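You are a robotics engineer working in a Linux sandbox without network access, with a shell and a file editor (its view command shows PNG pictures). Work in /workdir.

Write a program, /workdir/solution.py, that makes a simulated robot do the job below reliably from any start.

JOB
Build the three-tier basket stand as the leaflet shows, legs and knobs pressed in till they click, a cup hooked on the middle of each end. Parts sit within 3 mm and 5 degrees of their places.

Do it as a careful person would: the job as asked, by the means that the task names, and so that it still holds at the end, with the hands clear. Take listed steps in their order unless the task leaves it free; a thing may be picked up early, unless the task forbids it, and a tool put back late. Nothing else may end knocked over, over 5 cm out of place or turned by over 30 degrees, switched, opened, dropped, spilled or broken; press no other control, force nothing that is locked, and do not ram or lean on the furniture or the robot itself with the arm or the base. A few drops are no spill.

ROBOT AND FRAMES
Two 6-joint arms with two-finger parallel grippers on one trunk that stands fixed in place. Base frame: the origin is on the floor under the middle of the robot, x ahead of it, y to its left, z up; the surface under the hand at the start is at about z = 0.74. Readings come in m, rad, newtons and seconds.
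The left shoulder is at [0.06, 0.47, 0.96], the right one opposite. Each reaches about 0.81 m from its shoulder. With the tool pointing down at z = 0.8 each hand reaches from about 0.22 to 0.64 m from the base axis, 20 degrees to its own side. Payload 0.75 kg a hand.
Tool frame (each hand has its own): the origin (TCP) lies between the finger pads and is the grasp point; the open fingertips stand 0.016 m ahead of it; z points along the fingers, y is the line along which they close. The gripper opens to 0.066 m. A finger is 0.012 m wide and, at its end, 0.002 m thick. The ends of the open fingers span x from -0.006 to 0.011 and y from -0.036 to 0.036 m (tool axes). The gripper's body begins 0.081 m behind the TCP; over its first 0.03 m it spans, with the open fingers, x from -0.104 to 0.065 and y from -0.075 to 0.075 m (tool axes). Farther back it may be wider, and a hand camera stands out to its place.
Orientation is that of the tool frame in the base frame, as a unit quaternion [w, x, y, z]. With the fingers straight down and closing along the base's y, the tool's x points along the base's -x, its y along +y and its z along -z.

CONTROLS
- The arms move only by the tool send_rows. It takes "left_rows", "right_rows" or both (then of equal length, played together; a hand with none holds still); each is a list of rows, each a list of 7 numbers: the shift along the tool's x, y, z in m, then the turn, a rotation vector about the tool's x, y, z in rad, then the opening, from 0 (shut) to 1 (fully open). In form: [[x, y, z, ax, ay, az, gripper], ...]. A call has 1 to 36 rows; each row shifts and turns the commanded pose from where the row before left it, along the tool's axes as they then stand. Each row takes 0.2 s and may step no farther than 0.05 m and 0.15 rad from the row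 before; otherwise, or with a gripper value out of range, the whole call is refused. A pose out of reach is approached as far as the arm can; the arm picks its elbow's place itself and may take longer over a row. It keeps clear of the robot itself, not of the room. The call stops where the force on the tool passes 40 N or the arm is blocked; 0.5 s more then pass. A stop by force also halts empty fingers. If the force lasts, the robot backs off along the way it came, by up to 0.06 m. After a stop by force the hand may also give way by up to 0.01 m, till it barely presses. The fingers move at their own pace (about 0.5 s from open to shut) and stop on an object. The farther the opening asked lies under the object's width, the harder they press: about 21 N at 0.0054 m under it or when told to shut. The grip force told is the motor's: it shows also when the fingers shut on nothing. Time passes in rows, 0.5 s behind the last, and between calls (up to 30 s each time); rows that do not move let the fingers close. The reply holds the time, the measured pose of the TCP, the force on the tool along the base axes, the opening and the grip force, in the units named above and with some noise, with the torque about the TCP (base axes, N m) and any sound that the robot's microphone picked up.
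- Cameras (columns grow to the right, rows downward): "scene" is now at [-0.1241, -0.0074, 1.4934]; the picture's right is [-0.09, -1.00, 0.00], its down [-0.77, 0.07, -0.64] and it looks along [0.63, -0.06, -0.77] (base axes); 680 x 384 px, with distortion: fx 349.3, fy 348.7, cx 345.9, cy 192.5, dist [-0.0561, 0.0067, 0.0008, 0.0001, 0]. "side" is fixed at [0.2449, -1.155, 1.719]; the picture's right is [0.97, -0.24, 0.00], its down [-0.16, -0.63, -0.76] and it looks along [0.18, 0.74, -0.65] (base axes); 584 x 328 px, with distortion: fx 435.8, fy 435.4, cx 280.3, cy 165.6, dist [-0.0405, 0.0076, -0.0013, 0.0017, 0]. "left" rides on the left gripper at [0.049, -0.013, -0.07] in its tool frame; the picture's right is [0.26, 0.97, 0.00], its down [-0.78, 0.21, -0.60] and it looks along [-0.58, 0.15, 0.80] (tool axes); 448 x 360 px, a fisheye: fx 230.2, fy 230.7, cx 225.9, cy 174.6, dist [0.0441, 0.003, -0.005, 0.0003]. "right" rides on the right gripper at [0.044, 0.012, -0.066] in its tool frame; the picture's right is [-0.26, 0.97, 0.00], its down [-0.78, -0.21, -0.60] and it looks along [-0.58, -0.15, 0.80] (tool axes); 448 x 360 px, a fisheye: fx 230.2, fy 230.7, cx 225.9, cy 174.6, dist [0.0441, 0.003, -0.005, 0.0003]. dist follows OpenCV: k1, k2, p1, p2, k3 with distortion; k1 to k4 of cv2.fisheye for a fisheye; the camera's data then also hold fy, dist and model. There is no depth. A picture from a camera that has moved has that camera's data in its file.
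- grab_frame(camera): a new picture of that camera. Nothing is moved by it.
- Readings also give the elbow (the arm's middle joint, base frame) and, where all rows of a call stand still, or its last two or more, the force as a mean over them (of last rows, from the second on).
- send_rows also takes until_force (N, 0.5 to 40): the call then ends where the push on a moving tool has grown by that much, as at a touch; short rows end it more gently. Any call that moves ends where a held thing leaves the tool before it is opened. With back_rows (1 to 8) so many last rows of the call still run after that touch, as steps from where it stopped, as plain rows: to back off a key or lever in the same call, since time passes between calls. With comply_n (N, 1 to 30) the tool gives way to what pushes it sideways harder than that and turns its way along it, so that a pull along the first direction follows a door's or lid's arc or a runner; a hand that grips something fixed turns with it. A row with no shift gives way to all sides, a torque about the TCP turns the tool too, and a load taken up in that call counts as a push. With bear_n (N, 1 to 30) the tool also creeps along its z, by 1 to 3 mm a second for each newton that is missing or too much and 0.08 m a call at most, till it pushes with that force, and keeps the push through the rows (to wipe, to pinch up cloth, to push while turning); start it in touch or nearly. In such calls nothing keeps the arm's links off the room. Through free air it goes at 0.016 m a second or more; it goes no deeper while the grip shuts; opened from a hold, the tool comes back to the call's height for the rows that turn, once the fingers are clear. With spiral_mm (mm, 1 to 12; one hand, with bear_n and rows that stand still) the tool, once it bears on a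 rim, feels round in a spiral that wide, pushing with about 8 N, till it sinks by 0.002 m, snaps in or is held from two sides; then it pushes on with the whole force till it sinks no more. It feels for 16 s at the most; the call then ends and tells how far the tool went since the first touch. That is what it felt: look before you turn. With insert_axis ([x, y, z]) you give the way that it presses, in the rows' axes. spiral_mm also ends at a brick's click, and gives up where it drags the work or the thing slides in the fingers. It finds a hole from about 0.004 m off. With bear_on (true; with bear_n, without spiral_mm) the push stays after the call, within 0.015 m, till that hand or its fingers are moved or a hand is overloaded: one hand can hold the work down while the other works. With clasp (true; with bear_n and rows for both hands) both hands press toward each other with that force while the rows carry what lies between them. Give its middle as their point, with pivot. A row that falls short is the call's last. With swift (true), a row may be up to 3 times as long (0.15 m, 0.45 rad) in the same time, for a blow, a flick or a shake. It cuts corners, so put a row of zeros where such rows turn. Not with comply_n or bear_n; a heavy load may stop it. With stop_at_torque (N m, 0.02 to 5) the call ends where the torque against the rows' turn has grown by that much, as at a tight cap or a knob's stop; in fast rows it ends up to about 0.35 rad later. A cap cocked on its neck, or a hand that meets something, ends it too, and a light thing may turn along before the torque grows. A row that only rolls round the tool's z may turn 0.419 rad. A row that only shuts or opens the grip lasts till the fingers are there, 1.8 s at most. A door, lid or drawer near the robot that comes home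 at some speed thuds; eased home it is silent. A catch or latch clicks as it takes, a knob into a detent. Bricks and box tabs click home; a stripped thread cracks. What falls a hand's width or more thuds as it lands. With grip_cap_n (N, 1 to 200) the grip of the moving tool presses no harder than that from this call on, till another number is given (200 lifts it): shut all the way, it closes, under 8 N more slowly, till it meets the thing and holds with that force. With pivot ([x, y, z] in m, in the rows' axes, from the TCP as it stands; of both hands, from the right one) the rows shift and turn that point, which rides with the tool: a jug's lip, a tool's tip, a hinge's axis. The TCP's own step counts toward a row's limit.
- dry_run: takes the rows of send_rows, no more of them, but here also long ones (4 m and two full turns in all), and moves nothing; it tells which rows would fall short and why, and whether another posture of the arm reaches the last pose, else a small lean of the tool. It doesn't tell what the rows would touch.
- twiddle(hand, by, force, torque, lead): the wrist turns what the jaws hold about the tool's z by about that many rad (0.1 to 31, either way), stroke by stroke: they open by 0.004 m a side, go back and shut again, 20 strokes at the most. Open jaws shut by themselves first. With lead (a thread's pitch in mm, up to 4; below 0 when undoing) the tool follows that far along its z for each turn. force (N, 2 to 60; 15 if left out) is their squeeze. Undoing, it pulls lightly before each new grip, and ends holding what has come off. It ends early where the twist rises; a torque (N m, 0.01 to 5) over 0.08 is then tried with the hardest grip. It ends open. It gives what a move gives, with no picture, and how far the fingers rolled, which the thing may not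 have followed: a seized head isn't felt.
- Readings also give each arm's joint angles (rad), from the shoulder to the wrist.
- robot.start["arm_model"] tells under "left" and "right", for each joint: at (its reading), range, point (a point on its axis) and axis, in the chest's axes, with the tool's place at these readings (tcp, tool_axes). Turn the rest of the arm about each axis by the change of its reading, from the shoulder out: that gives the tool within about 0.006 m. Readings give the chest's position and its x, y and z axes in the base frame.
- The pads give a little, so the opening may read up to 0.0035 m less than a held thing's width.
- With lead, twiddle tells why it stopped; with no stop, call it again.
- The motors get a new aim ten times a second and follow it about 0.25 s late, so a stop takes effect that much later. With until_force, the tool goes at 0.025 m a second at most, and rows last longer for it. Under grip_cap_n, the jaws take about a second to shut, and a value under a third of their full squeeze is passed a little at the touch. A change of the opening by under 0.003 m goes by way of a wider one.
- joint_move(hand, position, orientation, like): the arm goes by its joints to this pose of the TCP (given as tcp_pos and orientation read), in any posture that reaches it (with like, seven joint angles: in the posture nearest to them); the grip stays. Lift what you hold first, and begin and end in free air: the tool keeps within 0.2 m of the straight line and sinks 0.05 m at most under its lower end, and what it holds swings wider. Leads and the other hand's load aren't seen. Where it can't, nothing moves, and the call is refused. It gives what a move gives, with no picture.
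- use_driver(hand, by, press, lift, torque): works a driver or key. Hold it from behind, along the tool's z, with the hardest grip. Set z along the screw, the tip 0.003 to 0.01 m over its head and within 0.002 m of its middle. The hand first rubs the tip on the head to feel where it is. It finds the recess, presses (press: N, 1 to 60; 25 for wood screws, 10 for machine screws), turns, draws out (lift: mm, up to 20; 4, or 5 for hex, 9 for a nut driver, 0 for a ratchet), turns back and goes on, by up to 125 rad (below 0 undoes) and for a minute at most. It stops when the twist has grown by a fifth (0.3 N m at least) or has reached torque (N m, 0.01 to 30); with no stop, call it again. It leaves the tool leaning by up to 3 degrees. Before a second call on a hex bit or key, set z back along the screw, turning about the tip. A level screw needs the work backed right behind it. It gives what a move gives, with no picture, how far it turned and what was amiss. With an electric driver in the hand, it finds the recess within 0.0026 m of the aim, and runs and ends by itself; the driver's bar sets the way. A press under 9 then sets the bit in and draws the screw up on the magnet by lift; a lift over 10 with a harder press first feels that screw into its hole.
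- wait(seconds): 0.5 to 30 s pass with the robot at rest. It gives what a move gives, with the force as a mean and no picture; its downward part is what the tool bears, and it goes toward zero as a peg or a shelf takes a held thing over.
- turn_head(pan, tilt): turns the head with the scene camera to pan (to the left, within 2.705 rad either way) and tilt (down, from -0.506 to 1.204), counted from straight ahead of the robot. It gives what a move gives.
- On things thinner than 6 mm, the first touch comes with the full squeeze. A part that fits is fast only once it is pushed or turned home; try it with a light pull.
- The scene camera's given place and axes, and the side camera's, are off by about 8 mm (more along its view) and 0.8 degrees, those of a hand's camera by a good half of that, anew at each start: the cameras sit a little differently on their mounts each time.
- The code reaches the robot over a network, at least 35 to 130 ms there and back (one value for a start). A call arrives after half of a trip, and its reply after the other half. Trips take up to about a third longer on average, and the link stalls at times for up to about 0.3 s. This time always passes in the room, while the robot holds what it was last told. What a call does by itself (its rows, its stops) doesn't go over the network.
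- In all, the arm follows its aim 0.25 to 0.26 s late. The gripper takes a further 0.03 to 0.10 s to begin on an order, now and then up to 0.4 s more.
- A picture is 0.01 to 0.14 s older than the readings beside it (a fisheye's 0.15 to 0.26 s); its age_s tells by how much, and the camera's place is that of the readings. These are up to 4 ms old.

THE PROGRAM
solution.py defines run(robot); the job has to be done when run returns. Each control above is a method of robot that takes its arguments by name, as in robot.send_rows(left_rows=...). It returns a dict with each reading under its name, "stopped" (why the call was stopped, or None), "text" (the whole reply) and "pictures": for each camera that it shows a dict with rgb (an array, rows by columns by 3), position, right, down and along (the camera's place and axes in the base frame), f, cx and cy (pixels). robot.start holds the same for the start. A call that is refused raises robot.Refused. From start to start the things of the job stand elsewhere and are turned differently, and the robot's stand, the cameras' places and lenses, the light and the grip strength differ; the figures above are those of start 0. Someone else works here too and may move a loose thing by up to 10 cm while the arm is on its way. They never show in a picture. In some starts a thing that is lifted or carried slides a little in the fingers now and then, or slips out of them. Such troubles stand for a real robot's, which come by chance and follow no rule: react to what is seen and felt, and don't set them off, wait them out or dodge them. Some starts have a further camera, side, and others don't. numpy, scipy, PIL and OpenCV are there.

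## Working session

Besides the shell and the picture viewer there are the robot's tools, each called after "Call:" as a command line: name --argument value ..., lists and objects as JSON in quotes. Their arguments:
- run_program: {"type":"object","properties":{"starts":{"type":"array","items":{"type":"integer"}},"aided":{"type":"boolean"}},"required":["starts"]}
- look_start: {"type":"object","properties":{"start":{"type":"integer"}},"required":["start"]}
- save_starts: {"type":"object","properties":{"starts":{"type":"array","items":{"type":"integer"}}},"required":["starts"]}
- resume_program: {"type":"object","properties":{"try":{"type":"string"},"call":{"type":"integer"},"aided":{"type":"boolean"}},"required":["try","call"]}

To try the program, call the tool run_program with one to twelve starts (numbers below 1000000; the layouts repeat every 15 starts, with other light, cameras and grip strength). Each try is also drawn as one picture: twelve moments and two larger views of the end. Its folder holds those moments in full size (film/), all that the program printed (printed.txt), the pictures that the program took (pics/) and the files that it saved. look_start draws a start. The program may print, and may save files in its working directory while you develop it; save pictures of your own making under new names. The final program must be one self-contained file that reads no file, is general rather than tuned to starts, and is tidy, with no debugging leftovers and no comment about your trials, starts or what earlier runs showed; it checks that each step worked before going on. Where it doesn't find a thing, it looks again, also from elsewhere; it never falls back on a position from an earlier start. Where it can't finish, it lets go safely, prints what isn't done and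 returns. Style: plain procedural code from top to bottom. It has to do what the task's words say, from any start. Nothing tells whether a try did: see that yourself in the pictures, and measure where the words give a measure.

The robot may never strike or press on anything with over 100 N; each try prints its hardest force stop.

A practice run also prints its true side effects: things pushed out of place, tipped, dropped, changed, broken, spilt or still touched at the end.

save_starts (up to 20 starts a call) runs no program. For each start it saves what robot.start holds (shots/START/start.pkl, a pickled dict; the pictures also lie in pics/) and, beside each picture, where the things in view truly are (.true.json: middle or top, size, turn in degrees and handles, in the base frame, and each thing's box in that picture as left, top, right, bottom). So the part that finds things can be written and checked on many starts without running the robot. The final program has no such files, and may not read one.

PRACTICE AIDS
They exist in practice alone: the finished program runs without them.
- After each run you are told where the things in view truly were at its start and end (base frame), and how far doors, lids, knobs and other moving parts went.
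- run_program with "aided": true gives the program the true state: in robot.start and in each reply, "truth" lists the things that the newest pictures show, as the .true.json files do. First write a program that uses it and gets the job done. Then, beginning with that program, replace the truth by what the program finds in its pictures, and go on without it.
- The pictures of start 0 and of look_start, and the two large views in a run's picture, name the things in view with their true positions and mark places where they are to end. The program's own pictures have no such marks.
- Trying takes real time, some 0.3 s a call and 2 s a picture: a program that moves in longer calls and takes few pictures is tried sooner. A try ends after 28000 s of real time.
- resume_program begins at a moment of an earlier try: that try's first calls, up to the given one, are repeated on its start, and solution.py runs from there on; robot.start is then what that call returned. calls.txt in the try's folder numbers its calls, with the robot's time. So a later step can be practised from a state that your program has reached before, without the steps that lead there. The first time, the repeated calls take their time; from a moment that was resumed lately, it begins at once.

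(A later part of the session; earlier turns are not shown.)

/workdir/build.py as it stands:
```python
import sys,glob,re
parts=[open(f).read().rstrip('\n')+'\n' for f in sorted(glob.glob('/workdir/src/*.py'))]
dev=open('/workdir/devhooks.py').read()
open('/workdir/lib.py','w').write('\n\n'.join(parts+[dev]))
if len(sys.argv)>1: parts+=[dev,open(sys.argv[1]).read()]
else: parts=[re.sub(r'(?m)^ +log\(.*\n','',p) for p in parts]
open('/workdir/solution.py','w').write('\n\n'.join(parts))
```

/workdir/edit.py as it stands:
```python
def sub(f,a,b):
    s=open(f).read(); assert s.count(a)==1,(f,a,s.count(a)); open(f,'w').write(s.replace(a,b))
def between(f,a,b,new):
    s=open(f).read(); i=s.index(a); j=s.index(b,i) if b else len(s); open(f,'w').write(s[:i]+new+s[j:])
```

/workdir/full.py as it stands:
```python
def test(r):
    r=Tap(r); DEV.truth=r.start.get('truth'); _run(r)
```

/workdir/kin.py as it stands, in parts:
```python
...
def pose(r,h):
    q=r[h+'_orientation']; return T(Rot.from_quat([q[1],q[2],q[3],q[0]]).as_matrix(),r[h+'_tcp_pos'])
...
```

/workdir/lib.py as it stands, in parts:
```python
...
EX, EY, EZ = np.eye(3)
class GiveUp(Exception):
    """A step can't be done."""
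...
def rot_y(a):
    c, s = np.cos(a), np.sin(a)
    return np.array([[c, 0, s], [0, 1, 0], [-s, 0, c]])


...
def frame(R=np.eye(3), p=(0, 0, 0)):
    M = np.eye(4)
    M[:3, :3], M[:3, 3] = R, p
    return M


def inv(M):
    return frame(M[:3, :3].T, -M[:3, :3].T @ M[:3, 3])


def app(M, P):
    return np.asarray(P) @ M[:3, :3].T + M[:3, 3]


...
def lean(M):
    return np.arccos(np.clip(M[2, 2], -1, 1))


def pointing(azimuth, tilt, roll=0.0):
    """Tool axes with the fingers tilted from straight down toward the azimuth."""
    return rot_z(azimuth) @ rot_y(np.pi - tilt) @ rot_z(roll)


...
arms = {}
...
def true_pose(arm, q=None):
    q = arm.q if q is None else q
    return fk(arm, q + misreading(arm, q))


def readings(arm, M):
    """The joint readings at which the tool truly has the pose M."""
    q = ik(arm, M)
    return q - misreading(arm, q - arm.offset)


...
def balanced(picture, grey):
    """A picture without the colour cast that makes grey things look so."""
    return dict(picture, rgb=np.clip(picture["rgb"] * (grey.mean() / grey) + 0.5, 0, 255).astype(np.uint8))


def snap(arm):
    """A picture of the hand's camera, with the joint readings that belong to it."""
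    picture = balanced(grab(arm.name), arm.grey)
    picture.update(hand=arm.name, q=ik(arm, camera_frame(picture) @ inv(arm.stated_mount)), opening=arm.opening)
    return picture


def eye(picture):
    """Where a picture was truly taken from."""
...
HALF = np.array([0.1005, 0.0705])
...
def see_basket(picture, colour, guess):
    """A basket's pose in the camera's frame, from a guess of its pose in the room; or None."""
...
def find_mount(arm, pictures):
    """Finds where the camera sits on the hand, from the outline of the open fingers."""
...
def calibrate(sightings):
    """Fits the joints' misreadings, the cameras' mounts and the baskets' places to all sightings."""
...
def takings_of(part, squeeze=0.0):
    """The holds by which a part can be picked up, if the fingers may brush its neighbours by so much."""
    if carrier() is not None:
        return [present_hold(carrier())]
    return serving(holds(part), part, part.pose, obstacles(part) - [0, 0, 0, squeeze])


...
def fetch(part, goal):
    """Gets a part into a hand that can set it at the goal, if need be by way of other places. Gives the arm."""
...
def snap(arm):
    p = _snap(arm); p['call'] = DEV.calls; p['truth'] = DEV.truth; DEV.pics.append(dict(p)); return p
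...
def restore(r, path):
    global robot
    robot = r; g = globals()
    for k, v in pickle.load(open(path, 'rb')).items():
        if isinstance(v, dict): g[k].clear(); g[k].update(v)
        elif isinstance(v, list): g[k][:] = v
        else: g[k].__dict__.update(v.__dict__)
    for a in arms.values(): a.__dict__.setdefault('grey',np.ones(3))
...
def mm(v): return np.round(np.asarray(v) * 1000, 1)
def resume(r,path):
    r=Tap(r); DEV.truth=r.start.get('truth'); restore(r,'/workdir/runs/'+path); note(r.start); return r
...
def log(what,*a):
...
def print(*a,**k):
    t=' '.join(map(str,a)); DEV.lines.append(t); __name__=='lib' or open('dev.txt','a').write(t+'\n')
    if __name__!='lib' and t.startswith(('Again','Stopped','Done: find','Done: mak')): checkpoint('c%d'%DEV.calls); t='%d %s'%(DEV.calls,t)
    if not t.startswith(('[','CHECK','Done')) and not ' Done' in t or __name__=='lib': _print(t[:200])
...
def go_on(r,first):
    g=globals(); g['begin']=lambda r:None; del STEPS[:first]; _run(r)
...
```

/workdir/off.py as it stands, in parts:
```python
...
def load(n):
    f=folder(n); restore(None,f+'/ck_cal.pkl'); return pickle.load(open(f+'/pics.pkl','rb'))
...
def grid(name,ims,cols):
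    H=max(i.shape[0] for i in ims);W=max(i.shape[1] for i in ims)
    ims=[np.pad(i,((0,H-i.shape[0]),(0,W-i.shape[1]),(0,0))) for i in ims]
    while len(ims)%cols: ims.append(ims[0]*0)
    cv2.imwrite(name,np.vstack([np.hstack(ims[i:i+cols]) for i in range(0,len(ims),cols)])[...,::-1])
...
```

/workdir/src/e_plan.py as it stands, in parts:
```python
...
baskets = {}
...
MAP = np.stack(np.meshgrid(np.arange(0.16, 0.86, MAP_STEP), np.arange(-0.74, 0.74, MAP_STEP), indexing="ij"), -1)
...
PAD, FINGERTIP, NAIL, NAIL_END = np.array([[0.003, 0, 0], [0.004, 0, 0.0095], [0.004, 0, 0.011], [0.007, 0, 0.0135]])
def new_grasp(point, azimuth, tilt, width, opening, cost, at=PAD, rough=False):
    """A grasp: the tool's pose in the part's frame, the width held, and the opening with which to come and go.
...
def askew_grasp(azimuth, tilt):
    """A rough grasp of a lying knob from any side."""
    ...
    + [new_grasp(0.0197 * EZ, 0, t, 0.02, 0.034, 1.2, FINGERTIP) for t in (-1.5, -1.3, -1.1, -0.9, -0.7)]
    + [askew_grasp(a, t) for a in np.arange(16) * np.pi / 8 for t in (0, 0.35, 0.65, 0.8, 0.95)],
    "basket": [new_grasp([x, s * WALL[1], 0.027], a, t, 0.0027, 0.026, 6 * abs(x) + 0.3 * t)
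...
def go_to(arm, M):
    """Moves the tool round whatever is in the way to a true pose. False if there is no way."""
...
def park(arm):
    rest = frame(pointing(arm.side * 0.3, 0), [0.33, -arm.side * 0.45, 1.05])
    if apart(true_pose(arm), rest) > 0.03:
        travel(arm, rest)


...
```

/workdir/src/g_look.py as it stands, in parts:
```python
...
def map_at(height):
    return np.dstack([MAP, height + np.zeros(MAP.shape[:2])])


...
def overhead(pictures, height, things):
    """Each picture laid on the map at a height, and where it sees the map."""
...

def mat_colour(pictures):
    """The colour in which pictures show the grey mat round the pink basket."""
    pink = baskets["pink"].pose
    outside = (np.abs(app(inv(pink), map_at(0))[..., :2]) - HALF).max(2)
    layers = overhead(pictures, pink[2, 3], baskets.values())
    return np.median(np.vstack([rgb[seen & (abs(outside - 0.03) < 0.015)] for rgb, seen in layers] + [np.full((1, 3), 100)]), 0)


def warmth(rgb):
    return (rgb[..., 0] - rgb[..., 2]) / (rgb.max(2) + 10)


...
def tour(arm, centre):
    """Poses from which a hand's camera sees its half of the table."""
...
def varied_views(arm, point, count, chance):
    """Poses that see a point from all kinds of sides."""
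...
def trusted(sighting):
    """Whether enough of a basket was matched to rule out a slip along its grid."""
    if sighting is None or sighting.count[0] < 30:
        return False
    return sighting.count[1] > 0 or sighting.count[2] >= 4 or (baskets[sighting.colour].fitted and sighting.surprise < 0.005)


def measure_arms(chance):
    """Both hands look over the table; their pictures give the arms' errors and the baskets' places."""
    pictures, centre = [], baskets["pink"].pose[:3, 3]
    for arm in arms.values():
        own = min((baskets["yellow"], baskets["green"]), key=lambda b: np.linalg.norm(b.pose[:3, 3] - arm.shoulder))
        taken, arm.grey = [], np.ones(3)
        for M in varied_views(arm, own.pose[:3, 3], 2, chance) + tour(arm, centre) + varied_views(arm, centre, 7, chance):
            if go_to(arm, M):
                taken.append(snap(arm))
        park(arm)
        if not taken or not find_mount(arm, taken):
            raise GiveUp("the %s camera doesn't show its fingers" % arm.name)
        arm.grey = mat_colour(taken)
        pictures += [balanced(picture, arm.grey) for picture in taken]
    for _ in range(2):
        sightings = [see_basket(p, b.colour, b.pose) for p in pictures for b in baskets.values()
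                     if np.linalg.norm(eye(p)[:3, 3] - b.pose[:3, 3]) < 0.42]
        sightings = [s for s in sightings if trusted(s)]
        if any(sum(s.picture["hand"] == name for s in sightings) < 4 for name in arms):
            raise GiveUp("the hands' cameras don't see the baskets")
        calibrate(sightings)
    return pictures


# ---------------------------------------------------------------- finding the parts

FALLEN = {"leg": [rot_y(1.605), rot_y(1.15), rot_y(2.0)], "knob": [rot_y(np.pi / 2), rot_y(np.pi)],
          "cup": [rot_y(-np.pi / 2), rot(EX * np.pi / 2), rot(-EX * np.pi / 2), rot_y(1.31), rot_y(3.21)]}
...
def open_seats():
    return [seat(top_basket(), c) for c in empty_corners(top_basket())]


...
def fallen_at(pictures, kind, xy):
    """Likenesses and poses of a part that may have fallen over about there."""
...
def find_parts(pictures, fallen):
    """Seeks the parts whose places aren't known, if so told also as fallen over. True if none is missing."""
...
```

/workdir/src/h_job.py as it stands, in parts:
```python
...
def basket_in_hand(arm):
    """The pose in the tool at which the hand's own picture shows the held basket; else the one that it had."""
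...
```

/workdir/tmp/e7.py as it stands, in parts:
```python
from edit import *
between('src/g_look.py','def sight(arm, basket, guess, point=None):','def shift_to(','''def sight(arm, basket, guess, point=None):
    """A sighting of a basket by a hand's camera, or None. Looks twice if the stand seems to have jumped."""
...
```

View /workdir/tmp/a.png

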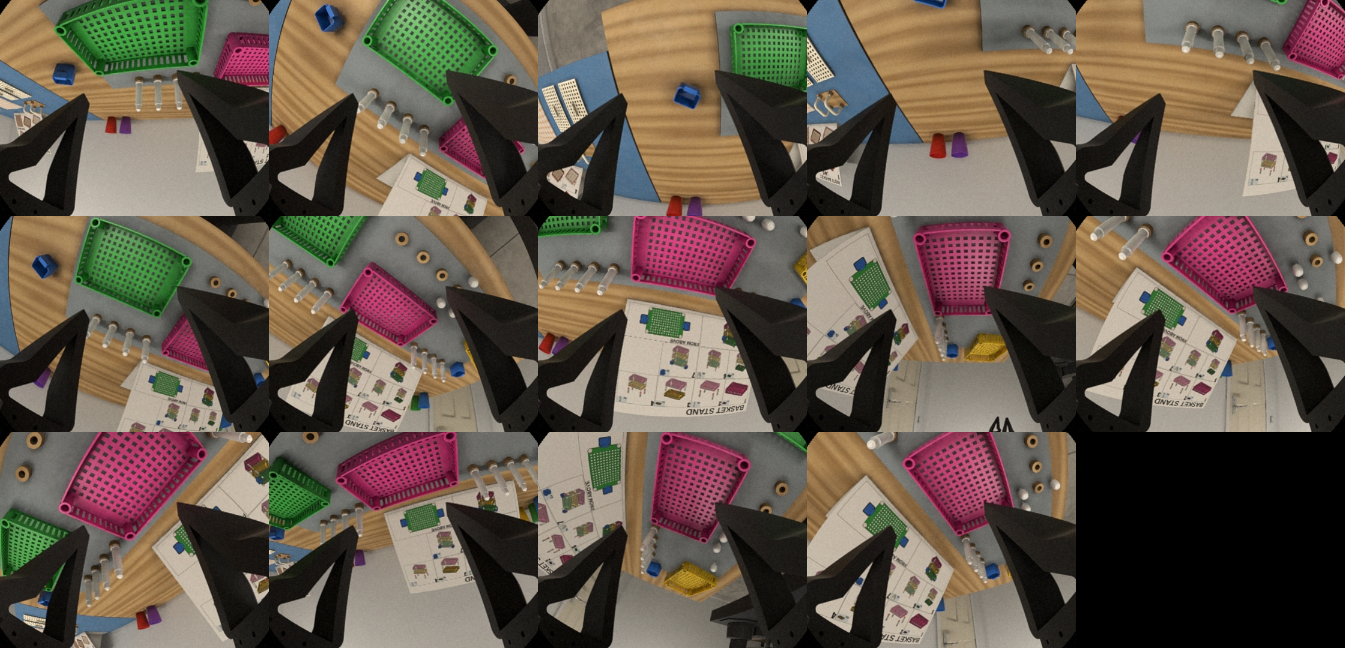

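```bash
cd /workdir; cat > tmp/e1.py <<'E'
from edit import *
g='src/g_look.py'
between(g,'def mat_colour','def warmth','''def mat_colour(pictures):
    """The colour in which pictures show the grey mat round the front of the pink basket."""
    pink = baskets["pink"].pose
    outside = (np.abs(app(inv(pink), map_at(0))[..., :2]) - HALF).max(2)
    ring = (abs(outside - 0.035) < 0.02) & (MAP[..., 0] < pink[0, 3])
    layers = overhead(pictures, pink[2, 3], baskets.values())
    return np.median(np.vstack([rgb[seen & ring] for rgb, seen in layers] + [np.full((1, 3), 100)]), 0)


''')
between(g,'def measure_arms','# ---------------------------------------------------------------- finding the parts','''def measure_arms(chance):
    """Both hands look over the table; their pictures give the arms' errors and the baskets' places."""
    taken, centre = {name: [] for name in arms}, baskets["pink"].pose[:3, 3]
    for arm in arms.values():
        own = min((baskets["yellow"], baskets["green"]), key=lambda b: np.linalg.norm(b.pose[:3, 3] - arm.shoulder))
        arm.grey = np.ones(3)
        for M in varied_views(arm, own.pose[:3, 3], 2, chance) + tour(arm, centre) + varied_views(arm, centre, 7, chance):
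            if go_to(arm, M):
                taken[arm.name].append(snap(arm))
        park(arm)
        if not taken[arm.name] or not find_mount(arm, taken[arm.name]):
            raise GiveUp("the %s camera doesn't show its fingers" % arm.name)
    for _ in range(2):
        for arm in arms.values():
            arm.grey = mat_colour(taken[arm.name])
        pictures = [balanced(picture, arm.grey) for arm in arms.values() for picture in taken[arm.name]]
        sightings = [see_basket(p, b.colour, b.pose) for p in pictures for b in baskets.values()
                     if np.linalg.norm(eye(p)[:3, 3] - b.pose[:3, 3]) < 0.42]
        sightings = [s for s in sightings if trusted(s)]
        if any(sum(s.picture["hand"] == name for s in sightings) < 4 for name in arms):
            raise GiveUp("the hands' cameras don't see the baskets")
        calibrate(sightings)
    return pictures


''')
sub(g,'"knob": [rot_y(np.pi / 2), rot_y(np.pi)],','"knob": [rot_y(np.pi / 2), rot_y(2.05), rot_y(2.6), rot_y(np.pi)],')
e='src/e_plan.py'
sub(e,'''    + [askew_grasp(a, t)''','''    + [new_grasp(0.018 * EZ, 0, s * t, 0.02, 0.032, 1.5, NAIL, True) for s in (-1, 1) for t in (1.9, 2.2, 2.5, 2.8)]
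    + [askew_grasp(a, t)''')
E
PYTHONPATH=. python3 tmp/e1.py; python3 build.py full.py; cat t_dry.py; cat > t8.py <<'E'
from t_dry import *
f='runs/053_start84'
restore(None,f+'/ck_c540.pkl')
allp=[p for p in pickle.load(open(f+'/pics.pkl','rb')) if p['call']>=471]
part=[p for p in parts if p.pose is None][0]
for lo,hi in ((474,480),(482,486),(474,540)):
    pics=[p for p in allp if lo<=p['call']<=hi]; part.pose=None; t=time.time()
    print('fallen',[(round(s,2),mm(M[:3,3]),lean(M)) for s,M in fallen_at(pics,'knob',np.array([.46,-.214]))],time.time()-t)
    find_parts(pics,True); print(None if part.pose is None else (mm(part.pose[:3,3]),lean(part.pose)))
for a in arms.values(): a.held=None; a.q=readings(a,frame(pointing(a.side*0.3,0),[0.33,-a.side*0.45,1.05]))
print(len(takings_of(part)),[ (h.arm.name,round(h.cost,1),h.grasp.rough) for h in takings_of(part)[:5]])
for g in open_seats()[:1]:
    fetch(part,g); print(out)
E
python3 t8.py
```

```text
# dry planning of the whole job, no robot
import sys,time
from off import *
L=lib
def follow(arm,path,speed=0,free=True): arm.q=np.array(path[-1])
def set_grip(arm,o): arm.opening=o if o else getattr(arm,'want',0)
def look(arm,point,**k):
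    for M in views(arm,point,**k):
        if go_to(arm,M): return True
    raise Setback('no view')
L.basket_in_hand=lambda a:a.in_hand
def sight(arm,b,guess,point=None):
    look(arm,middle('basket',guess) if point is None else point); return SimpleNamespace(picture=dict(eye=np.eye(4)),pose=guess,cov=np.eye(6)*1e-8,count=[99,1,9])
_grip=L.grip
def grip(part,hold,planned): hold.arm.want=hold.grasp.width; _grip(part,hold,planned)
def press(*a): heard.add('snap')
flip=[0]
def see_hung(cup,b,end):
    point=app(b.pose,[end*.08,0,RIM]); arm=min(arms.values(),key=lambda a:np.linalg.norm(true_pose(a)[:3,3]-point))
    look(arm,point,square_to=.5*b.pose[:3,1],flattest=.75); flip[0]^=1; return .003*flip[0]
out=[]
def log(w,*a):
    if w=='plan' and a[2] is None: out.append('%s:%s'%(a[0].kind[0],'-' if a[1] is None else '%s%.1f/%.1f'%(a[1].arm.name[0].upper(),a[1].cost,np.pi-lean(a[1].grasp.pose))))
    if w=='drag': out.append('drag %s %s'%(a[0],mm(a[2]).round()))
    if w=='relay': out.append('>%s%.1f%s'%(a[1].arm.name[0].upper(),a[1].cost,(a[2][:3,3]*100).round().astype(int)))
for k,v in dict(learn_play=lambda *a:None,follow=follow,set_grip=set_grip,sight=sight,grip=grip,press=press,see_hung=see_hung,log=log,snap=lambda a:None,relocate=lambda *a:True,check_load=lambda a:None,relax=lambda a:None,see_basket=lambda *a:None,print=lambda t:t.startswith('Done') or out.append('\n   '+t+'\n')).items(): setattr(L,k,v)
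L.begin=lambda r:None; del STEPS[0]
def nofind(*a): return []
L.find_basket=nofind
def search(*a):
    for p in parts:
        if p.pose is None: p.pose=p.last
L.search=search
def dry(n,change=None):
    restore(None,folder(n)+'/ck_parts.pkl'); out.clear(); t=time.time()
    for a in arms.values(): a.held=None
    baskets['pink'].fitted=True
    if change: change()
    L._run(SimpleNamespace(Refused=OSError)); print(n,'%.0fs'%(time.time()-t),' '.join(out),flush=True)
if __name__=='__main__':
    for n in map(int,sys.argv[1:]): dry(n)
fallen [(np.float64(0.69), array([ 453.8, -203.2,  778.9]), np.float64(2.6205164987325973))] 1.1980133056640625
(array([ 453.9, -203.2,  778.8]), np.float64(2.6214341149547007))
fallen [(np.float64(0.57), array([ 454.8, -202.1,  778. ]), np.float64(2.6004935572278423))] 1.0161070823669434
(array([ 454.7, -202. ,  778. ]), np.float64(2.5948292153465538))
fallen [(np.float64(0.62), array([ 454.9, -202.3,  778.1]), np.float64(2.6031862126190646))] 1.3547546863555908
(array([ 454.9, -202.3,  778.1]), np.float64(2.5985180631702463))
2 [('right', np.float64(3.4), True), ('right', np.float64(3.9), True)]
['k:-', '>R4.9[ 42 -33  76]', 'k:R2.7/0.8']
```

```bash
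cd /workdir; for n in 75 76 77 78 79 80 81 82 83 84 85 86; do echo "== $n"; awk '/plan (yellow|green)/{p=1} p&&/held|highest|stir|Again|close|relay|plan/{print} /done (yellow|green)/{p=0}' runs/053_start$n/dev.txt | cut -c1-90 | sed 's/  */ /g' | awk '/stir/{s++;next}{ if(s) printf("  (stirs %d)\n",s); s=0; print}' | grep -v -e close -e plan | tr '\n' '|' | sed 's/held//g' | cut -c1-1500; echo; done
```

```text
== 75
[230]  [ 0.3 -0.5 1.6 -3.4 0. 4.6] [61, 0, 6]|[232]  [ 0. 0.5 -0.6 -2.2 2.9 2.9] [58, 0, 7]|  (stirs 1)|[243]  [ 0.1 0. 0.2 -2.2 -2.6 -2.3] [54, 0, 7]|[243] highest 3.4|[248]  [-1.7 2.5 0.2 -2.3 2. -5.6] [86, 0, 19]|[378]  [-0.2 0.5 0.7 -0.7 -2.2 2.2] [62, 0, 4]|[381]  [-1. 0.9 -0.5 -0. 1.2 -0.7] [65, 0, 4]|  (stirs 1)|[393]  [-0.5 1. 0.1 3.4 1.1 -3.7] [62, 0, 4]|[393] highest 2.3|[398]  [-0.7 0. 0.9 -2.5 2.3 -3. ] [116, 2, 17]|

== 76
[209]  [ 0.3 -0.3 2.1 1.7 -10.2 2.7] [39, 1, 2]|[211]  [ 1.5 0.4 -0.8 7.8 3.8 5. ] [35, 1, 2]|  (stirs 1)|[223]  [ 1.8 -0.1 0.2 -3.7 -2.8 2.3] [39, 1, 3]|[223] highest 2.8|[228]  [ 0.5 -0.4 -0.4 -1.6 5. 0.7] [102, 1, 11]|[358]  [ -0.4 1. -0.3 -12.7 -15.5 0.7] [46, 0, 0]|[360]  [-0.6 -0.5 -7. 12. 14.3 3.5] [47, 0, 0]|  (stirs 3)|[378]  [-0.5 -0.7 -7.3 10.2 -1.4 6.4] [47, 0, 0]|[378] highest 9.6|[381]  [ 0.3 0.1 -6.9 -3.7 -11.9 0.8] [49, 0, 0]|Again, since the green basket missed a leg.|[405]  [ 0.4 1.1 0.4 -11.6 -18.3 0.8] [46, 0, 0]|[406] send_rows HEARD None STOPPED stopped in row 13 (right hand): the  thing left the|Again, since the right arm was stopped: stopped in row 13 (right hand): the  thing lef|[429]  [ -0.1 1.3 0.3 -11.4 -12.6 0.5] [45, 0, 0]|[431]  [-0.5 -1. -6.7 9.2 12.2 5.5] [47, 0, 0]|  (stirs 3)|[449]  [ 0.2 -0.7 -6.4 10.2 -4. 3.8] [47, 0, 0]|[449] highest 9.2|[452]  [ 0.9 -0. -6.3 -4.1 -17.2 -0.4] [49, 0, 0]|Again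, since the green basket missed a leg.|[473]  [ -1.1 1.1 0.2 -12.1 -6.1 -0.4] [46, 0, 0]|[475]  [-0.3 -1. -7.2 13.2 9.4 3. ] [50, 0, 0]|  (stirs 3)|[492]  [ 0.2 -0.8 -7.1 11.8 -5.5 -0.1] [49, 0, 0]|[492] highest 9.4|[495]  [ 0.6 -0.2 -6.8 -4. -19.3 0.2] [50, 0, 0]|Again, since the green basket missed a leg.|[516]  [ 0. 1. -0.3 -12.8 -16.3 -0.4] [44, 0, 0]|[518]  [-0.4 -0.7 -0.7 13.3 10.3 3.3] [43, 0, 0]|[528]  [-0.4 -0.9 0.3 5.2 -1.1 1.1] [43, 0, 0]|[528] highest 2.9|[533]  [-0.4 -0.4 1.3 -3.5 -0.2 -0.6] [108, 2, 14]|

== 77
[202]  [ -0.2 0.1 1.5 4.9 -12.5 0.5] [49, 0, 5]|[203] send_rows HEARD thud STOPPED stopped in row 10 (right hand): the  thing left the|Again, since the right arm was stopped: stopped in row 10 (right hand): the  thing lef|[231]  [-0.5 -0.3 1.5 -4.2 12. 3.7] [46, 0, 5]|[233]  [ -0.3 -0.5 -4.5 -8.8 -66.3 5.1] [39, 0, 5]|  (stirs 1)|[244]  [-1.9 -0.5 0.6 -1.5 9. 3.7] [43, 1, 5]|[244] highest 2.5|[249]  [-1.5 0.4 -0.2 1.1 1.2 -5.2] [106, 1, 13]|[382]  [ 0.2 -0.1 0.2 -8.5 5.2 -0.9] [65, 0, 4]|[383] send_rows HEARD thud STOPPED stopped in row 10 (right hand): the  thing left the|Again, since the right arm was stopped: stopped in row 10 (right hand): the  thing lef|[404]  [ 0.1 0.1 0.8 -3.9 6.9 -0.6] [66, 0, 4]|[406]  [-1.2 -0.3 -3.9 -6. -4. 1.3] [69, 0, 5]|[416]  [-0.8 -0.1 0.1 -0.6 3.8 -1.2] [67, 0, 4]|[416] highest 2.2|[421]  [-0.6 -0.1 1.4 -5.3 4.1 2.3] [112, 2, 16]|

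== 78
[251]  [ 0.9 -0.1 1.8 5.9 0.5 1.4] [37, 0, 3]|[253]  [-0.8 -0.2 -0.1 -4. 13.4 -3.2] [38, 0, 3]|  (stirs 1)|[266]  [-0.4 -0.5 0.4 -2.5 1.5 2. ] [36, 0, 3]|[266] highest 6.2|[271]  [-3.2 -1.2 -0.7 0.7 3.3 -1.8] [108, 1, 18]|[409]  [ 1.3 0.4 -0.5 0.9 4.1 -3. ] [69, 1, 5]|[411]  [ 1.1 -0.6 -0.9 -5. -1.3 2.3] [68, 0, 5]|[422]  [ 0.8 -0.2 -0.1 0.2 -0.7 4.2] [69, 0, 5]|[422] highest 3.1|[427]  [ 0.5 -1.3 0.8 0.5 -2.2 6.1] [110, 2, 15]|

== 79
[201]  [ 0.5 0.8 0.5 -0.4 15.4 2.3] [63, 0, 4]|[203]  [-0.8 0.8 -0.1 -5.6 -3.1 0.5] [61, 0, 4]|  (stirs 1)|[215]  [-0.6 1.1 0.6 3.2 5.2 -1.3] [62, 0, 4]|[215] highest 1.5|[220]  [-0.7 -0. -0. 2. -0.1 -3.9] [101, 1, 11]|[347]  [-0.5 0. 1.3 -7.7 4.7 2.6] [62, 1, 4]|[349]  [-0.3 0.7 0.3 4.1 0.8 -2.2] [62, 1, 4]|[359]  [-0.6 1. 0.8 5. 0.4 2.7] [63, 1, 4]|[359] highest 1.9|[364]  [-0.1 -0.1 0.7 1.2 2.7 -1.1] [107, 2, 12]|

== 80
[207]  [ 0.1 0.7 -0.4 15.6 7.4 6.3] [58, 0, 6]|[209]  [ 0.2 0.3 -0.5 -9.2 -3.6 -2. ] [62, 0, 6]|[219]  [ 0.2 0. 0.2 -7.1 -3.6 0.8] [61, 0, 6]|[219] highest 0.9|[224]  [-3.1 0.1 -0.7 -1.9 0.3 4.1] [107, 2, 14]|[350]  [-0. -0.8 1.9 -1.5 2.5 -1.5] [56, 0, 3]|[353]  [0.1 0.9 0.1 1.5 7.4 0.5] [58, 0, 3]|[365]  [ 0.7 1. 0.8 6.8 3.2 -1.4] [58, 0, 3]|[365] highest 2.1|[370]  [-0.8 0.5 0.6 0.4 -0.5 0.2] [107, 1, 17]|

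== 81
[201]  [ 1.7 -0.6 0.9 2.8 2.1 4.2] [54, 0, 4]|[203]  [ 0.3 0.1 -0.9 -0.8 -9.8 -2.7] [61, 0, 5]|  (stirs 3)|[219]  [ 0.5 -0. 0.2 -2. 0.2 3.5] [60, 0, 4]|[219] highest 4.8|[224]  [ 0.4 -0. -0.6 4.7 -2.2 8.5] [109, 1, 19]|[354]  [ 0.1 -1. -0.2 8.3 -2. -1.4] [48, 0, 3]|[356]  [ 0.7 0.4 -0.6 0.9 5.3 1.2] [49, 0, 3]|  (stirs 1)|[371]  [ 1.1 0.3 0.2 -5.3 0. 6.5] [50, 0, 3]|[371] highest 3.9|[376]  [-1.1 1.6 0.9 2.5 1.6 5.6] [108, 2, 12]|

== 82
[338]  [ 1.8 -1.1 1.7 -3.2 3.3 5.4] [44, 0, 5]|[340]  [-0.5 0.3 -0.6 4.6 -1.2 -4. ] [56, 0, 5]|[350]  [-0.3 -0.3 0.4 -5.5 -0.8 2. ] [56, 0, 5]|[350] highest 3.3|[355]  [-1.5 -0.5 0.1 2.7 -0.3 -1.8] [106, 0, 18]|[482]  [ 0.3 -0.1 0.9 -0.5 6.4 -1.8] [57, 0, 4]|[485]  [ 0.9 -0.2 -0.3 -3.8 4.3 1.2] [59, 0, 5]|  (stirs 1)|[494]  [ 1.1 -0.1 0.1 -0.3 4.9 -4.7] [60, 0, 4]|[494] highest 2.8|[499]  [ 0.4 -1.4 1.4 -2.5 1.6 -2.2] [111, 2, 18]|

== 83
[198]  [ 0.2 0.7 -0.4 0.8 -9.5 -4.6] [56, 0, 3]|[200]  [-0.3 -0.6 -0.8 3.1 1.7 0.8] [41, 0, 3]|[210]  [ -0.2 1. 1.2 4.3 8.5 -11.3] [42, 1, 2]|[210] highest 4.5|[215]  [ 2.7 -0.8 -0.7 -5.8 6.9 -3.2] [104, 1, 8]|[341]  [ 0.7 1. 0.3 -6.6 10.5 -4.3] [64, 1, 3]|[343]  [-0.5 -0.8 -0.9 -5.3 -0.3 -1.1] [64, 0, 3]|[352]  [-0.2 -0.6 0.2 3.5 0. -1.5] [64, 1, 2]|[352] highest 4.0|[357]  [-0.3 -1.9 1.2 2.1 -2.8 5.2] [106, 2, 11]|

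== 84
[204] relay yellow basket by left cost 0.36 tilt 0.0 to [310. 0. 879.] lean 0.0|[219]  [ 0.5 1.7 2. 13.8 4.5 3.6] [76, 1, 6]|[240]  [-0.4 1.3 3.8 -3.4 -4.9 -3.9] [67, 0, 6]|[249]  [-0. 0.2 0.6 0. 0.8 2. ] [66, 0, 6]|[249] highest 3.4|[254]  [ 1.1 -0.4 -0. -1.9 -1. -0.7] [115, 1, 17]|[423]  [-1.4 0.3 0.1 -2.9 1.5 -1.7] [72, 0, 6]|[425]  [-0.5 -1.6 0. -1.3 0.8 -1.2] [71, 0, 6]|[435]  [-0.6 -1.1 0.6 5.2 -2.6 0.7] [72, 0, 6]|[435] highest 2.9|[440]  [-0. 0.6 1.3 -2.8 2.9 -0.9] [118, 2, 18]|

== 85
[211]  [-2. 0.5 1.7 -8.7 -6.1 -2.1] [41, 0, 2]|[214]  [ 0.5 -0.5 0. 1.3 -10.4 -2.2] [40, 0, 3]|  (stirs 3)|[231]  [ 0.3 -0.6 -0.1 -1.6 -2.8 1.4] [43, 0, 2]|[231] highest 16.2|[235]  [-0.1 0.1 0.3 -0.5 10.4 1.5] [40, 0, 2]|Again, since the yellow basket missed a leg.|[260]  [ 2.4 -0.1 2.4 8.7 2.9 -0.8] [39, 0, 2]|[263]  [-0.5 0.2 -0.4 1.2 10.3 0.1] [40, 0, 2]|  (stirs 1)|[277]  [ 0.2 0.2 0.1 -0.2 -5.6 1.7] [40, 0, 2]|[277] highest 2.9|[282]  [-2.6 0.9 -0.3 2. -1.1 9. ] [79, 0, 18]|[413]  [-0.8 0.1 0.1 -7. 11.4 0.2] [67, 0, 5]|[415]  [-0.4 -0.7 -0.8 -3. -8.1 0.7] [65, 0, 5]|[425]  [-1. -0.5 0.1 0.5 0.8 0.5] [67, 0, 5]|[425] highest 3.7|[430]  [ 0.1 -0.7 0.6 -3. 0.1 1.1] [111, 2, 15]|

== 86
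[202]  [-0.5 -0.2 2.1 -3.5 12. -2.6] [43, 0, 5]|[204]  [ 0.2 -1. -0.7 -0.5 -6.7 -0.8] [39, 0, 5]|[214]  [-0.1 -1.4 0.7 4. -0.9 2.7] [42, 0, 5]|[214] highest 3.4|[219]  [ 0.6 -0.8 -0.3 5. -4.9 0.3] [106, 1, 14]|Again, since the green basket isn't where it was.|Again, since the green basket isn't where it was.|[364]  [ 0. 0.9 1.1 -4.3 6.7 -5.9] [68, 1, 5]|[366]  [ 0.3 -1.2 -0.2 -1.2 -4.2 0.7] [72, 0, 5]|[376]  [ 0.3 -0.7 0.3 4.7 -2. 0.7] [72, 0, 5]|[376] highest 1.7|[381]  [ 0.4 -1.5 0.5 -0.4 -3.7 7.4] [111, 2, 16]|
```

```bash
cd /workdir; sed -n 68,202p src/c_vision.py
```

```text
def edge_normals(lens, M, P, D):
    """Pixels of edge points P that run along D, and the normals of the edges there."""
    uv = project(lens, app(M, P))
    along = unit(project(lens, app(M, P + D * 1e-4)) - uv)
    return uv, np.stack([-along[..., 1], along[..., 0]], -1)


def parabola_top(a, b, c):
    return np.clip(0.5 * (a - c) / (a - 2 * b + c - 1e-9), -1, 1)


def steepest(image, uv, n, reach):
    """How far along n the image rises most, and by how much."""
    s = np.arange(-reach - 1.5, reach + 1.6, 0.5)
    A = pixels(image, uv[:, None] + s[:, None] * n[:, None])
    rise = (A[:, 4:] - A[:, :-4] + A[:, 3:-1] - A[:, 1:-3]) / 3
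    m, i = np.arange(len(uv)), rise[:, 1:-1].argmax(1) + 1
    return s[2:-2][i] + 0.5 * parabola_top(rise[m, i - 1], rise[m, i], rise[m, i + 1]), rise[m, i]


# ---------------------------------------------------------------- seeing baskets

RIM = 0.035
HALF = np.array([0.1005, 0.0705])
TUBES = np.array([[a * 0.091, b * 0.061, RIM] for a in (-1, 1) for b in (-1, 1)])
GRID, GRID_PITCH, GRID_HEIGHT = np.array([13, 10]), np.array([0.012263, 0.013026]), 0.0044
WALL = np.array([0.0986, 0.0686])
SLOT_ROWS = [(s * WALL[0] * EX + 0.0177 * EZ + np.outer(np.arange(8) - 3.5, 0.01102 * EY), EY) for s in (-1, 1)] + \
            [(s * WALL[1] * EY + 0.0177 * EZ + np.outer(np.arange(13) - 6, 0.01137 * EX), EX) for s in (-1, 1)]
PATCH_STEP = 0.0006


def patch_grid(w, h):
    return np.meshgrid(np.arange(-w, w + 1) * PATCH_STEP, np.arange(-h, h + 1) * PATCH_STEP)


def stencil(w, h, distance):
    image = np.clip(distance(*patch_grid(w, h)) / PATCH_STEP + 0.5, 0, 1)
    return cv2.GaussianBlur(image.astype(np.float32), (0, 0), 1.1)


HOLE_STENCIL = stencil(10, 10, lambda x, y: np.maximum(abs(x), abs(y)) - 0.0031)
SLOT_STENCIL = stencil(9, 22, lambda x, y: np.maximum(abs(x) - 0.0027, abs(y) - 0.009))
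TUBE_STENCIL = stencil(15, 15, lambda x, y: np.hypot(x, y) - 0.006)
TUBE_MASK = (np.hypot(*patch_grid(15, 15)) < 0.0085).astype(np.float32)


def floor_holes(extra=0):
    cells = np.mgrid[-extra:GRID[0] + extra, -extra:GRID[1] + extra].reshape(2, -1).T
    return cells, np.c_[(cells - (GRID - 1) / 2) * GRID_PITCH, np.full(len(cells), GRID_HEIGHT)]


def match(picture, image, M, centres, e1, e2, template, reach, mask=None, slant=0.3):
    """Seeks a flat mark near each centre; gives the numbers of those found and their pixels."""
    view = unit(inv(M)[:3, 3] - centres)
    tried = np.flatnonzero(in_picture(picture, app(M, centres)) & (abs(view @ np.cross(e1, e2)) > slant))
    if not len(tried):
        return tried, np.zeros((0, 2))
    x, y = patch_grid(template.shape[1] // 2 + reach, template.shape[0] // 2 + reach)
    spread = (x[..., None] * e1 + y[..., None] * e2) @ M[:3, :3].T
    patches = pixels(image, project(picture, app(M, centres[tried])[:, None, None] + spread))
    score = cv2.matchTemplate(patches.reshape(-1, x.shape[1]), template, cv2.TM_CCOEFF_NORMED, mask=mask)
    k = 2 * reach + 1
    score = np.pad(np.nan_to_num(score, posinf=0, neginf=0), ((0, template.shape[0] - 1), (0, 0)))
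    score = score.reshape(len(tried), -1, k)[:, :k]
    m = np.arange(len(tried))
    j, i = np.unravel_index(score.reshape(len(tried), -1).argmax(1), (k, k))
    good = (np.minimum(i, j) > 0) & (np.maximum(i, j) < k - 1) & (score[m, j, i] > 0.72) & (patches.std((1, 2)) > 2.5)
    m, i, j = m[good], i[good], j[good]
    a = i - reach + parabola_top(score[m, j, i - 1], score[m, j, i], score[m, j, i + 1])
    b = j - reach + parabola_top(score[m, j - 1, i], score[m, j, i], score[m, j + 1, i])
    found = centres[tried[m]] + PATCH_STEP * (a[:, None] * e1 + b[:, None] * e2)
    return tried[m], project(picture, app(M, found))


def basket_marks(picture, image, M, reach):
    """Floor holes (kind 0), tube mouths (1) and wall slots (2): places, pixels and kinds."""
    sets = [(floor_holes()[1], EX, EY, HOLE_STENCIL, reach, None, 0.3), (TUBES, EX, EY, TUBE_STENCIL, reach + 1, TUBE_MASK, 0.3)]
    sets += [(centres, along, EZ, SLOT_STENCIL, reach, None, 0.5) for centres, along in SLOT_ROWS]
    found = [match(picture, image, M, *s) for s in sets]
    return (np.vstack([s[0][i] for s, (i, _) in zip(sets, found)]), np.vstack([uv for _, uv in found]),
            np.concatenate([np.full(len(i), min(n, 2)) for n, (i, _) in enumerate(found)]))


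def pose_from_marks(picture, M, P, uv, sigma, soft=2.5, loose=(0.03,) * 3 + (0.1,) * 3):
    x, cov, r = fit(lambda x: ((project(picture, app(M @ shift(x), P)) - uv) / sigma).ravel(), np.zeros(6), loose, soft=soft)
    return M @ shift(x), cov, np.hypot(*r.reshape(-1, 2).T) < 3


def lock_on(picture, image, guess):
    """From a rough pose: grows a match of the floor's grid, then finds where the grid begins."""
    cells, holes = floor_holes(4)
    seeds = []
    for phase in itertools.product((0, 0.5), repeat=2):
        trial = guess @ frame(p=[*(phase * GRID_PITCH), 0])
        found = holes[match(picture, image, trial, holes, EX, EY, HOLE_STENCIL, 7)[0]]
        if len(found) >= 8:
            company = (np.linalg.norm(found[:, None] - found, axis=2) < 0.02).sum(1)
            merit = company - 10 * np.linalg.norm(found - found.mean(0), axis=1)
            seeds.append((merit.max(), trial, found[merit.argmax()]))
    if not seeds:
        return None
    _, M, seed = max(seeds, key=lambda s: s[0])
    for radius in (0.02, 0.035, 0.06, 0.2):
        near = np.flatnonzero(np.linalg.norm(holes - seed, axis=1) < radius)
        i, uv = match(picture, image, M, holes[near], EX, EY, HOLE_STENCIL, 7 if radius < 0.05 else 5)
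        if len(i) < 4:
            return None
        M, _, good = pose_from_marks(picture, M, holes[near[i]], uv, 0.35, soft=7)
    got = cells[near[i[good]]]
    shifts = np.mgrid[-4:5, -4:5].reshape(2, -1).T
    votes = np.array([np.all((got >= d) & (got < d + GRID), 1).sum() for d in shifts])
    trials = []
    for d, vote in zip(shifts, votes):
        if vote >= votes.max() - 2:
            trial = M @ frame(p=[*(d * GRID_PITCH), 0])
            kind = basket_marks(picture, image, trial, 3)[2]
            doubt = 4 * np.tanh((apart(trial, guess) / 0.012) ** 2)
            trials.append((vote + 6 * (kind == 1).sum() + 0.5 * (kind == 2).sum() - doubt, trial))
    return max(trials, key=lambda t: t[0])[1]


def see_basket(picture, colour, guess):
    """A basket's pose in the camera's frame, from a guess of its pose in the room; or None."""
    image = paint(picture, colour)
    M = lock_on(picture, image, inv(eye(picture)) @ guess)
    if M is None:
        return None
    for reach in (5, 3):
        P, uv, kind = basket_marks(picture, image, M, reach)
        if len(P) < 10:
            return None
        M, cov, good = pose_from_marks(picture, M, P, uv, np.array([0.35, 0.3, 0.8])[kind, None])
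    count = [int((good & (kind == k)).sum()) for k in range(3)]
    return SimpleNamespace(picture=picture, colour=colour, pose=M, cov=cov, count=count, surprise=apart(eye(picture) @ M, guess))
```

```bash
cd /workdir; awk '/plan green/{p=1} p{print} /done green/{p=0}' runs/053_start86/dev.txt | cut -c1-110 | head -24; echo; awk '/plan yellow/{p=1} p{print} /done yellow/{p=0}' runs/053_start85/dev.txt | cut -c1-110 | head -40; cat > t8.py <<'E'
from off import *
P={p['call']:p for p in pickle.load(open('runs/053_start76/pics.pkl','rb'))}
ims=[P[c]['rgb'] for c in (358,360,378)]
P={p['call']:p for p in pickle.load(open('runs/053_start85/pics.pkl','rb'))}
ims+=[P[c]['rgb'] for c in (214,231,277)]
grid('tmp/a.png',ims,3)
E
python3 t8.py
```

```text
[336] plan green basket at [ 403.4 -339.3  749.9] right cost 0.33 tilt 0.2
[341] close [-21.5  -1.4  -0.4  -0.    0.  -10.8] [90, 1, 12]
Again, since the green basket isn't where it was.
CHECKPOINT c341 call 341 t 539.4 cpu 66
[346] plan green basket at [ 414.2 -380.9  750.1] right cost 0.32 tilt 0.2
Again, since the green basket isn't where it was.
CHECKPOINT c349 call 349 t 555.8 cpu 68
[351] plan green basket at [ 415.5 -393.1  750. ] right cost 0.32 tilt 0.2
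[355] close [-0.3 -0.1  1.  -0.   0.  -3.5] [96, 1, 12]
[356] lineup [0.7 1.7 1.2] F[0. 0. 2.]
[357] lineup [ 0.2  1.4 -0.3] F[1. 1. 2.]
[358] advance [0.2 1.5 0.5] F[1. 0. 1.]
[359] advance [ 0.6 -0.3  0.3] F[1. 1. 2.]
[360] advance [ 0.1 -0.4  0.3] F[0. 1. 2.]
[361] advance [0.  1.1 0.1] F[1. 1. 2.]
[362] grip 2.1 [ 0.8  0.1 -0.2]
[364] held [ 0.   0.9  1.1 -4.3  6.7 -5.9] [68, 1, 5]
[366] held [ 0.3 -1.2 -0.2 -1.2 -4.2  0.7] [72, 0, 5]
[367] lineup [ 0.4 -2.3  0.8] F[ 5. -1.  1.]
[368] lineup [-0.2 -0.6 -0.1] F[ 1. -1.  0.]
[369] advance [-0.5  0.1 -0.3] F[ 4. -1.  1.]
[370] advance [-0.8 -0.1 -1.1] F[-2. -0. -1.]
[371] advance [0.4 0.1 1.8] F[ 6. -1. -0.]
[372] advance [ 0.6 -0.3  1.2] F[ 0. -0.  1.]

[193] plan yellow basket at [360.4 215.6 749.9] left cost 1.29 tilt 0.6
[199] close [-2.6 -0.7  1.4  0.   0.   1.6] [59, 0, 12]
[200] lineup [ 0.5 -1.9  2.2] F[ 6. -2. -1.]
[201] lineup [-0.5 -1.3 -2. ] F[-1. -0.  1.]
[202] lineup [-0.7  0.2 -0.4] F[ 0. -1. -1.]
[203] advance [0.2 0.7 0.9] F[ 3.  0. -1.]
[204] advance [ 0.3 -0.4  0.8] F[-0. -0.  2.]
[205] advance [ 0.4 -0.5  1.5] F[1. 0. 2.]
[206] advance [ 1.2 -0.9  0.8] F[ 2. -1.  0.]
[209] grip 2.3 [-1.1 -0.4 -0.3]
[211] held [-2.   0.5  1.7 -8.7 -6.1 -2.1] [41, 0, 2]
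[214] held [  0.5  -0.5   0.    1.3 -10.4  -2.2] [40, 0, 3]
[215] lineup [-1.3  0.9  1.1] F[ 8.  1. -2.]
[216] lineup [-1.5  1.2 -1.5] F[-6. -1. -0.]
[217] lineup [-0.6 -0.1 -1.6] F[-9. -0. -0.]
[218] advance [-0.1 -0.9 -0.5] F[4. 1. 1.]
[219] advance [ 0.1 -0.1  2.3] F[-4.  0. -0.]
[220] advance [0.1 0.3 2.3] F[-7. -1.  0.]
[221] advance [0.9 1.  5.2] F[-1. -0.  1.]
[222] stir [0.  1.7 0.6] F[-5. -1.  1.]
[223] advance [0.1 0.5 2.8] F[-3.  1.  1.]
[224] advance [1.2 0.7 5.4] F[-3.  0.  2.]
[225] stir [0.3 1.  0.3] F[-8. -2. -1.]
[226] advance [-0.9 -1.1  0.8] F[-2. -0. -2.]
[227] advance [1.9 0.5 7.1] F[11.  1. -1.]
[228] stir [-0.6  2.9  1.1] F[-6. -1. -1.]
[229] advance [0.2 0.5 2.9] F[-0.  0. -0.]
[230] advance [1.3 1.3 5.1] F[-2. -1.  0.]
[231] held [ 0.3 -0.6 -0.1 -1.6 -2.8  1.4] [43, 0, 2]
[231] highest 16.2
[235] held [-0.1  0.1  0.3 -0.5 10.4  1.5] [40, 0, 2]
[237] advance [ 1.3 -0.5 -0.2] F[ 2. -0.  1.]
[238] advance [ 0.4 -0.4 -0.5] F[-4. -0.  4.]
[239] advance [ 0.7 -0.3  2.4] F[3. 0. 2.]
Again, since the yellow basket missed a leg.
CHECKPOINT c242 call 242 t 417.3 cpu 50
[245] plan yellow basket at [361.7 214.6 750.1] left cost 1.32 tilt 0.6
[250] close [-2.1 -0.9  1.7  0.   0.   2.7] [62, 0, 12]
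[251] lineup [-0.2 -2.9  0.6] F[ 6. -1. -2.]
[252] lineup [ 0.2 -0.3  0.9] F[ 4. -1. -0.]
```

View /workdir/tmp/a.png

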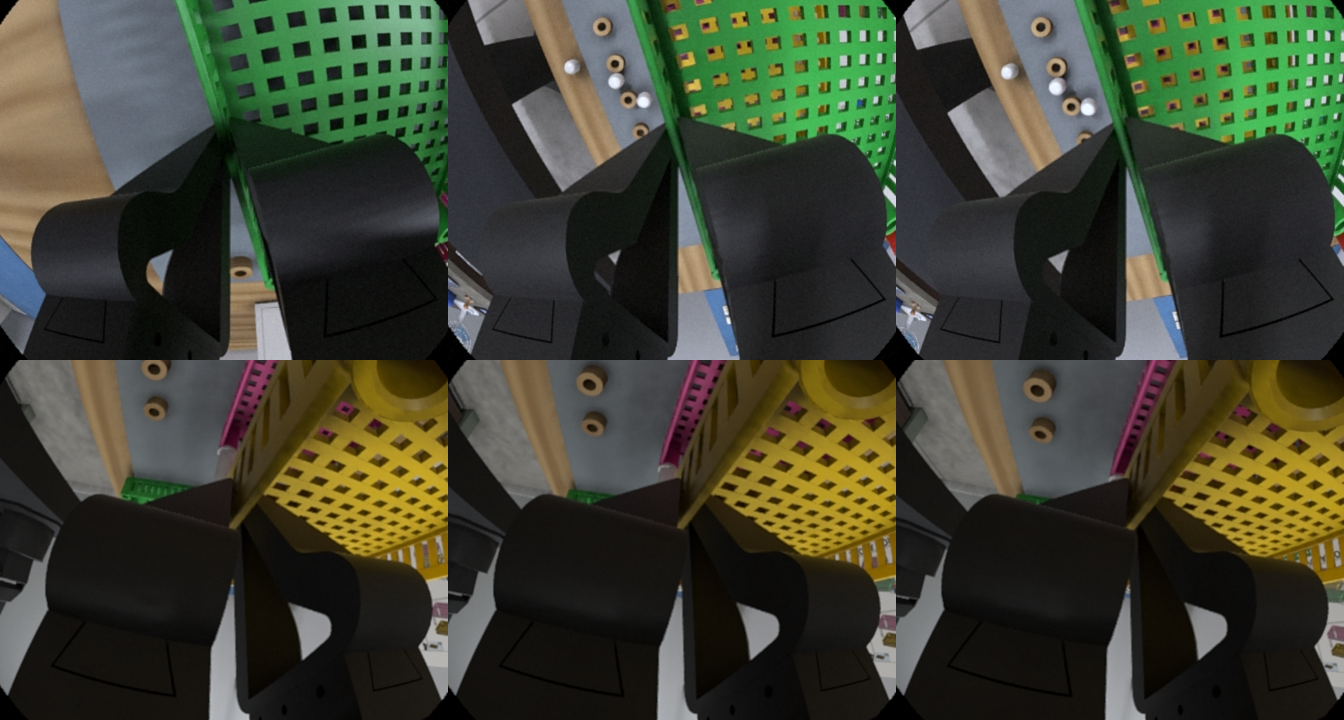

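```bash
cd /workdir; cat > tmp/e1.py <<'E'
from edit import *
h='src/h_job.py'
between(h,'def basket_in_hand','def small_part_in_hand','''def basket_in_hand(arm):
    """The pose in the tool at which the hand's own picture shows the held basket; else the one that it had."""
    sighting = see_basket(snap(arm), arm.held.colour, true_pose(arm) @ arm.in_hand)
    log("held", true_pose(arm) @ arm.in_hand, sighting)
    if sighting is not None and sighting.count[0] > 15:
        pose = arm.mount @ sighting.pose
        slid = (inv(pose) - inv(arm.in_hand))[:3, 3]
        between_fingers = abs((pose @ inv(arm.gripped))[1, 3]) < 0.005
        if between_fingers and (trusted(sighting) or np.all(abs(slid) < [0.006, 0.006, 0.016])):
            return pose
    return arm.in_hand


''')
E
PYTHONPATH=. python3 tmp/e1.py; cat full.py; cat > exp19.py <<'E'
def test(r):
    r=resume(r,'053_start84/ck_c471.pkl')
    go_on(r,6)
E
python3 build.py exp19.py
```

```text
def test(r):
    r=Tap(r); DEV.truth=r.start.get('truth'); _run(r)
```

Call:
resume_program --try "053_start84" --call 471

```text
start 84: the program ran to its end; ended at 1170 s after 201 calls; force stops 0; side effects: none; picture: runs/054_start84/film.png
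truly, at the start (base frame, m): yellow tier basket middle [0.469, 0.213, 0.766], turned 104.0 degrees; green tier basket middle [0.449, -0.404, 0.766], turned -124.0 degrees; hook-on cup middle [0.639, -0.572, 0.765], turned 105.0 degrees; hook-on cup middle [0.483, 0.038, 0.771], turned 110.0 degrees; push-in leg middle [0.615, -0.015, 0.793], turned -90.0 degrees; push-in leg middle [0.615, 0.032, 0.793], turned -90.0 degrees; push-in leg middle [0.615, 0.079, 0.793], turned -90.0 degrees; push-in leg middle [0.615, 0.126, 0.793], turned -90.0 degrees; push-in leg middle [0.615, -0.305, 0.793], turned -90.0 degrees; push-in leg middle [0.615, -0.352, 0.793], turned -90.0 degrees; push-in leg middle [0.615, -0.399, 0.793], turned -90.0 degrees; push-in leg middle [0.615, -0.446, 0.793], turned -90.0 degrees; corner knob middle [0.448, -0.156, 0.764], turned 0.0 degrees; corner knob middle [0.369, -0.01, 0.764], turned 167.0 degrees; corner knob middle [0.35, 0.056, 0.755], turned 147.0 degrees; corner knob middle [0.454, -0.064, 0.764], turned -144.0 degrees
truly, at the end (base frame, m): yellow tier basket middle [0.547, -0.16, 0.862], turned 89.0 degrees; green tier basket middle [0.547, -0.159, 0.957], turned -91.0 degrees; hook-on cup middle [0.546, -0.274, 0.955], turned -91.0 degrees; hook-on cup middle [0.549, -0.044, 0.955], turned 89.0 degrees; push-in leg middle [0.608, -0.07, 0.815], turned -119.0 degrees; push-in leg middle [0.487, -0.069, 0.815], turned -111.0 degrees; push-in leg middle [0.608, -0.07, 0.91], turned -51.0 degrees; push-in leg middle [0.488, -0.068, 0.91], turned -91.0 degrees; push-in leg middle [0.606, -0.251, 0.815], turned -20.0 degrees; push-in leg middle [0.485, -0.25, 0.815], turned -131.0 degrees; push-in leg middle [0.485,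 -0.249, 0.91], turned -71.0 degrees; push-in leg middle [0.606, -0.251, 0.91], turned -131.0 degrees; corner knob middle [0.606, -0.251, 0.978], turned 58.0 degrees; corner knob middle [0.485, -0.249, 0.978], turned 86.0 degrees; corner knob middle [0.488, -0.068, 0.978], turned 166.0 degrees; corner knob middle [0.609, -0.07, 0.978], turned -95.0 degrees
end call 201 t 1170.2 cpu 34 MB 173
```

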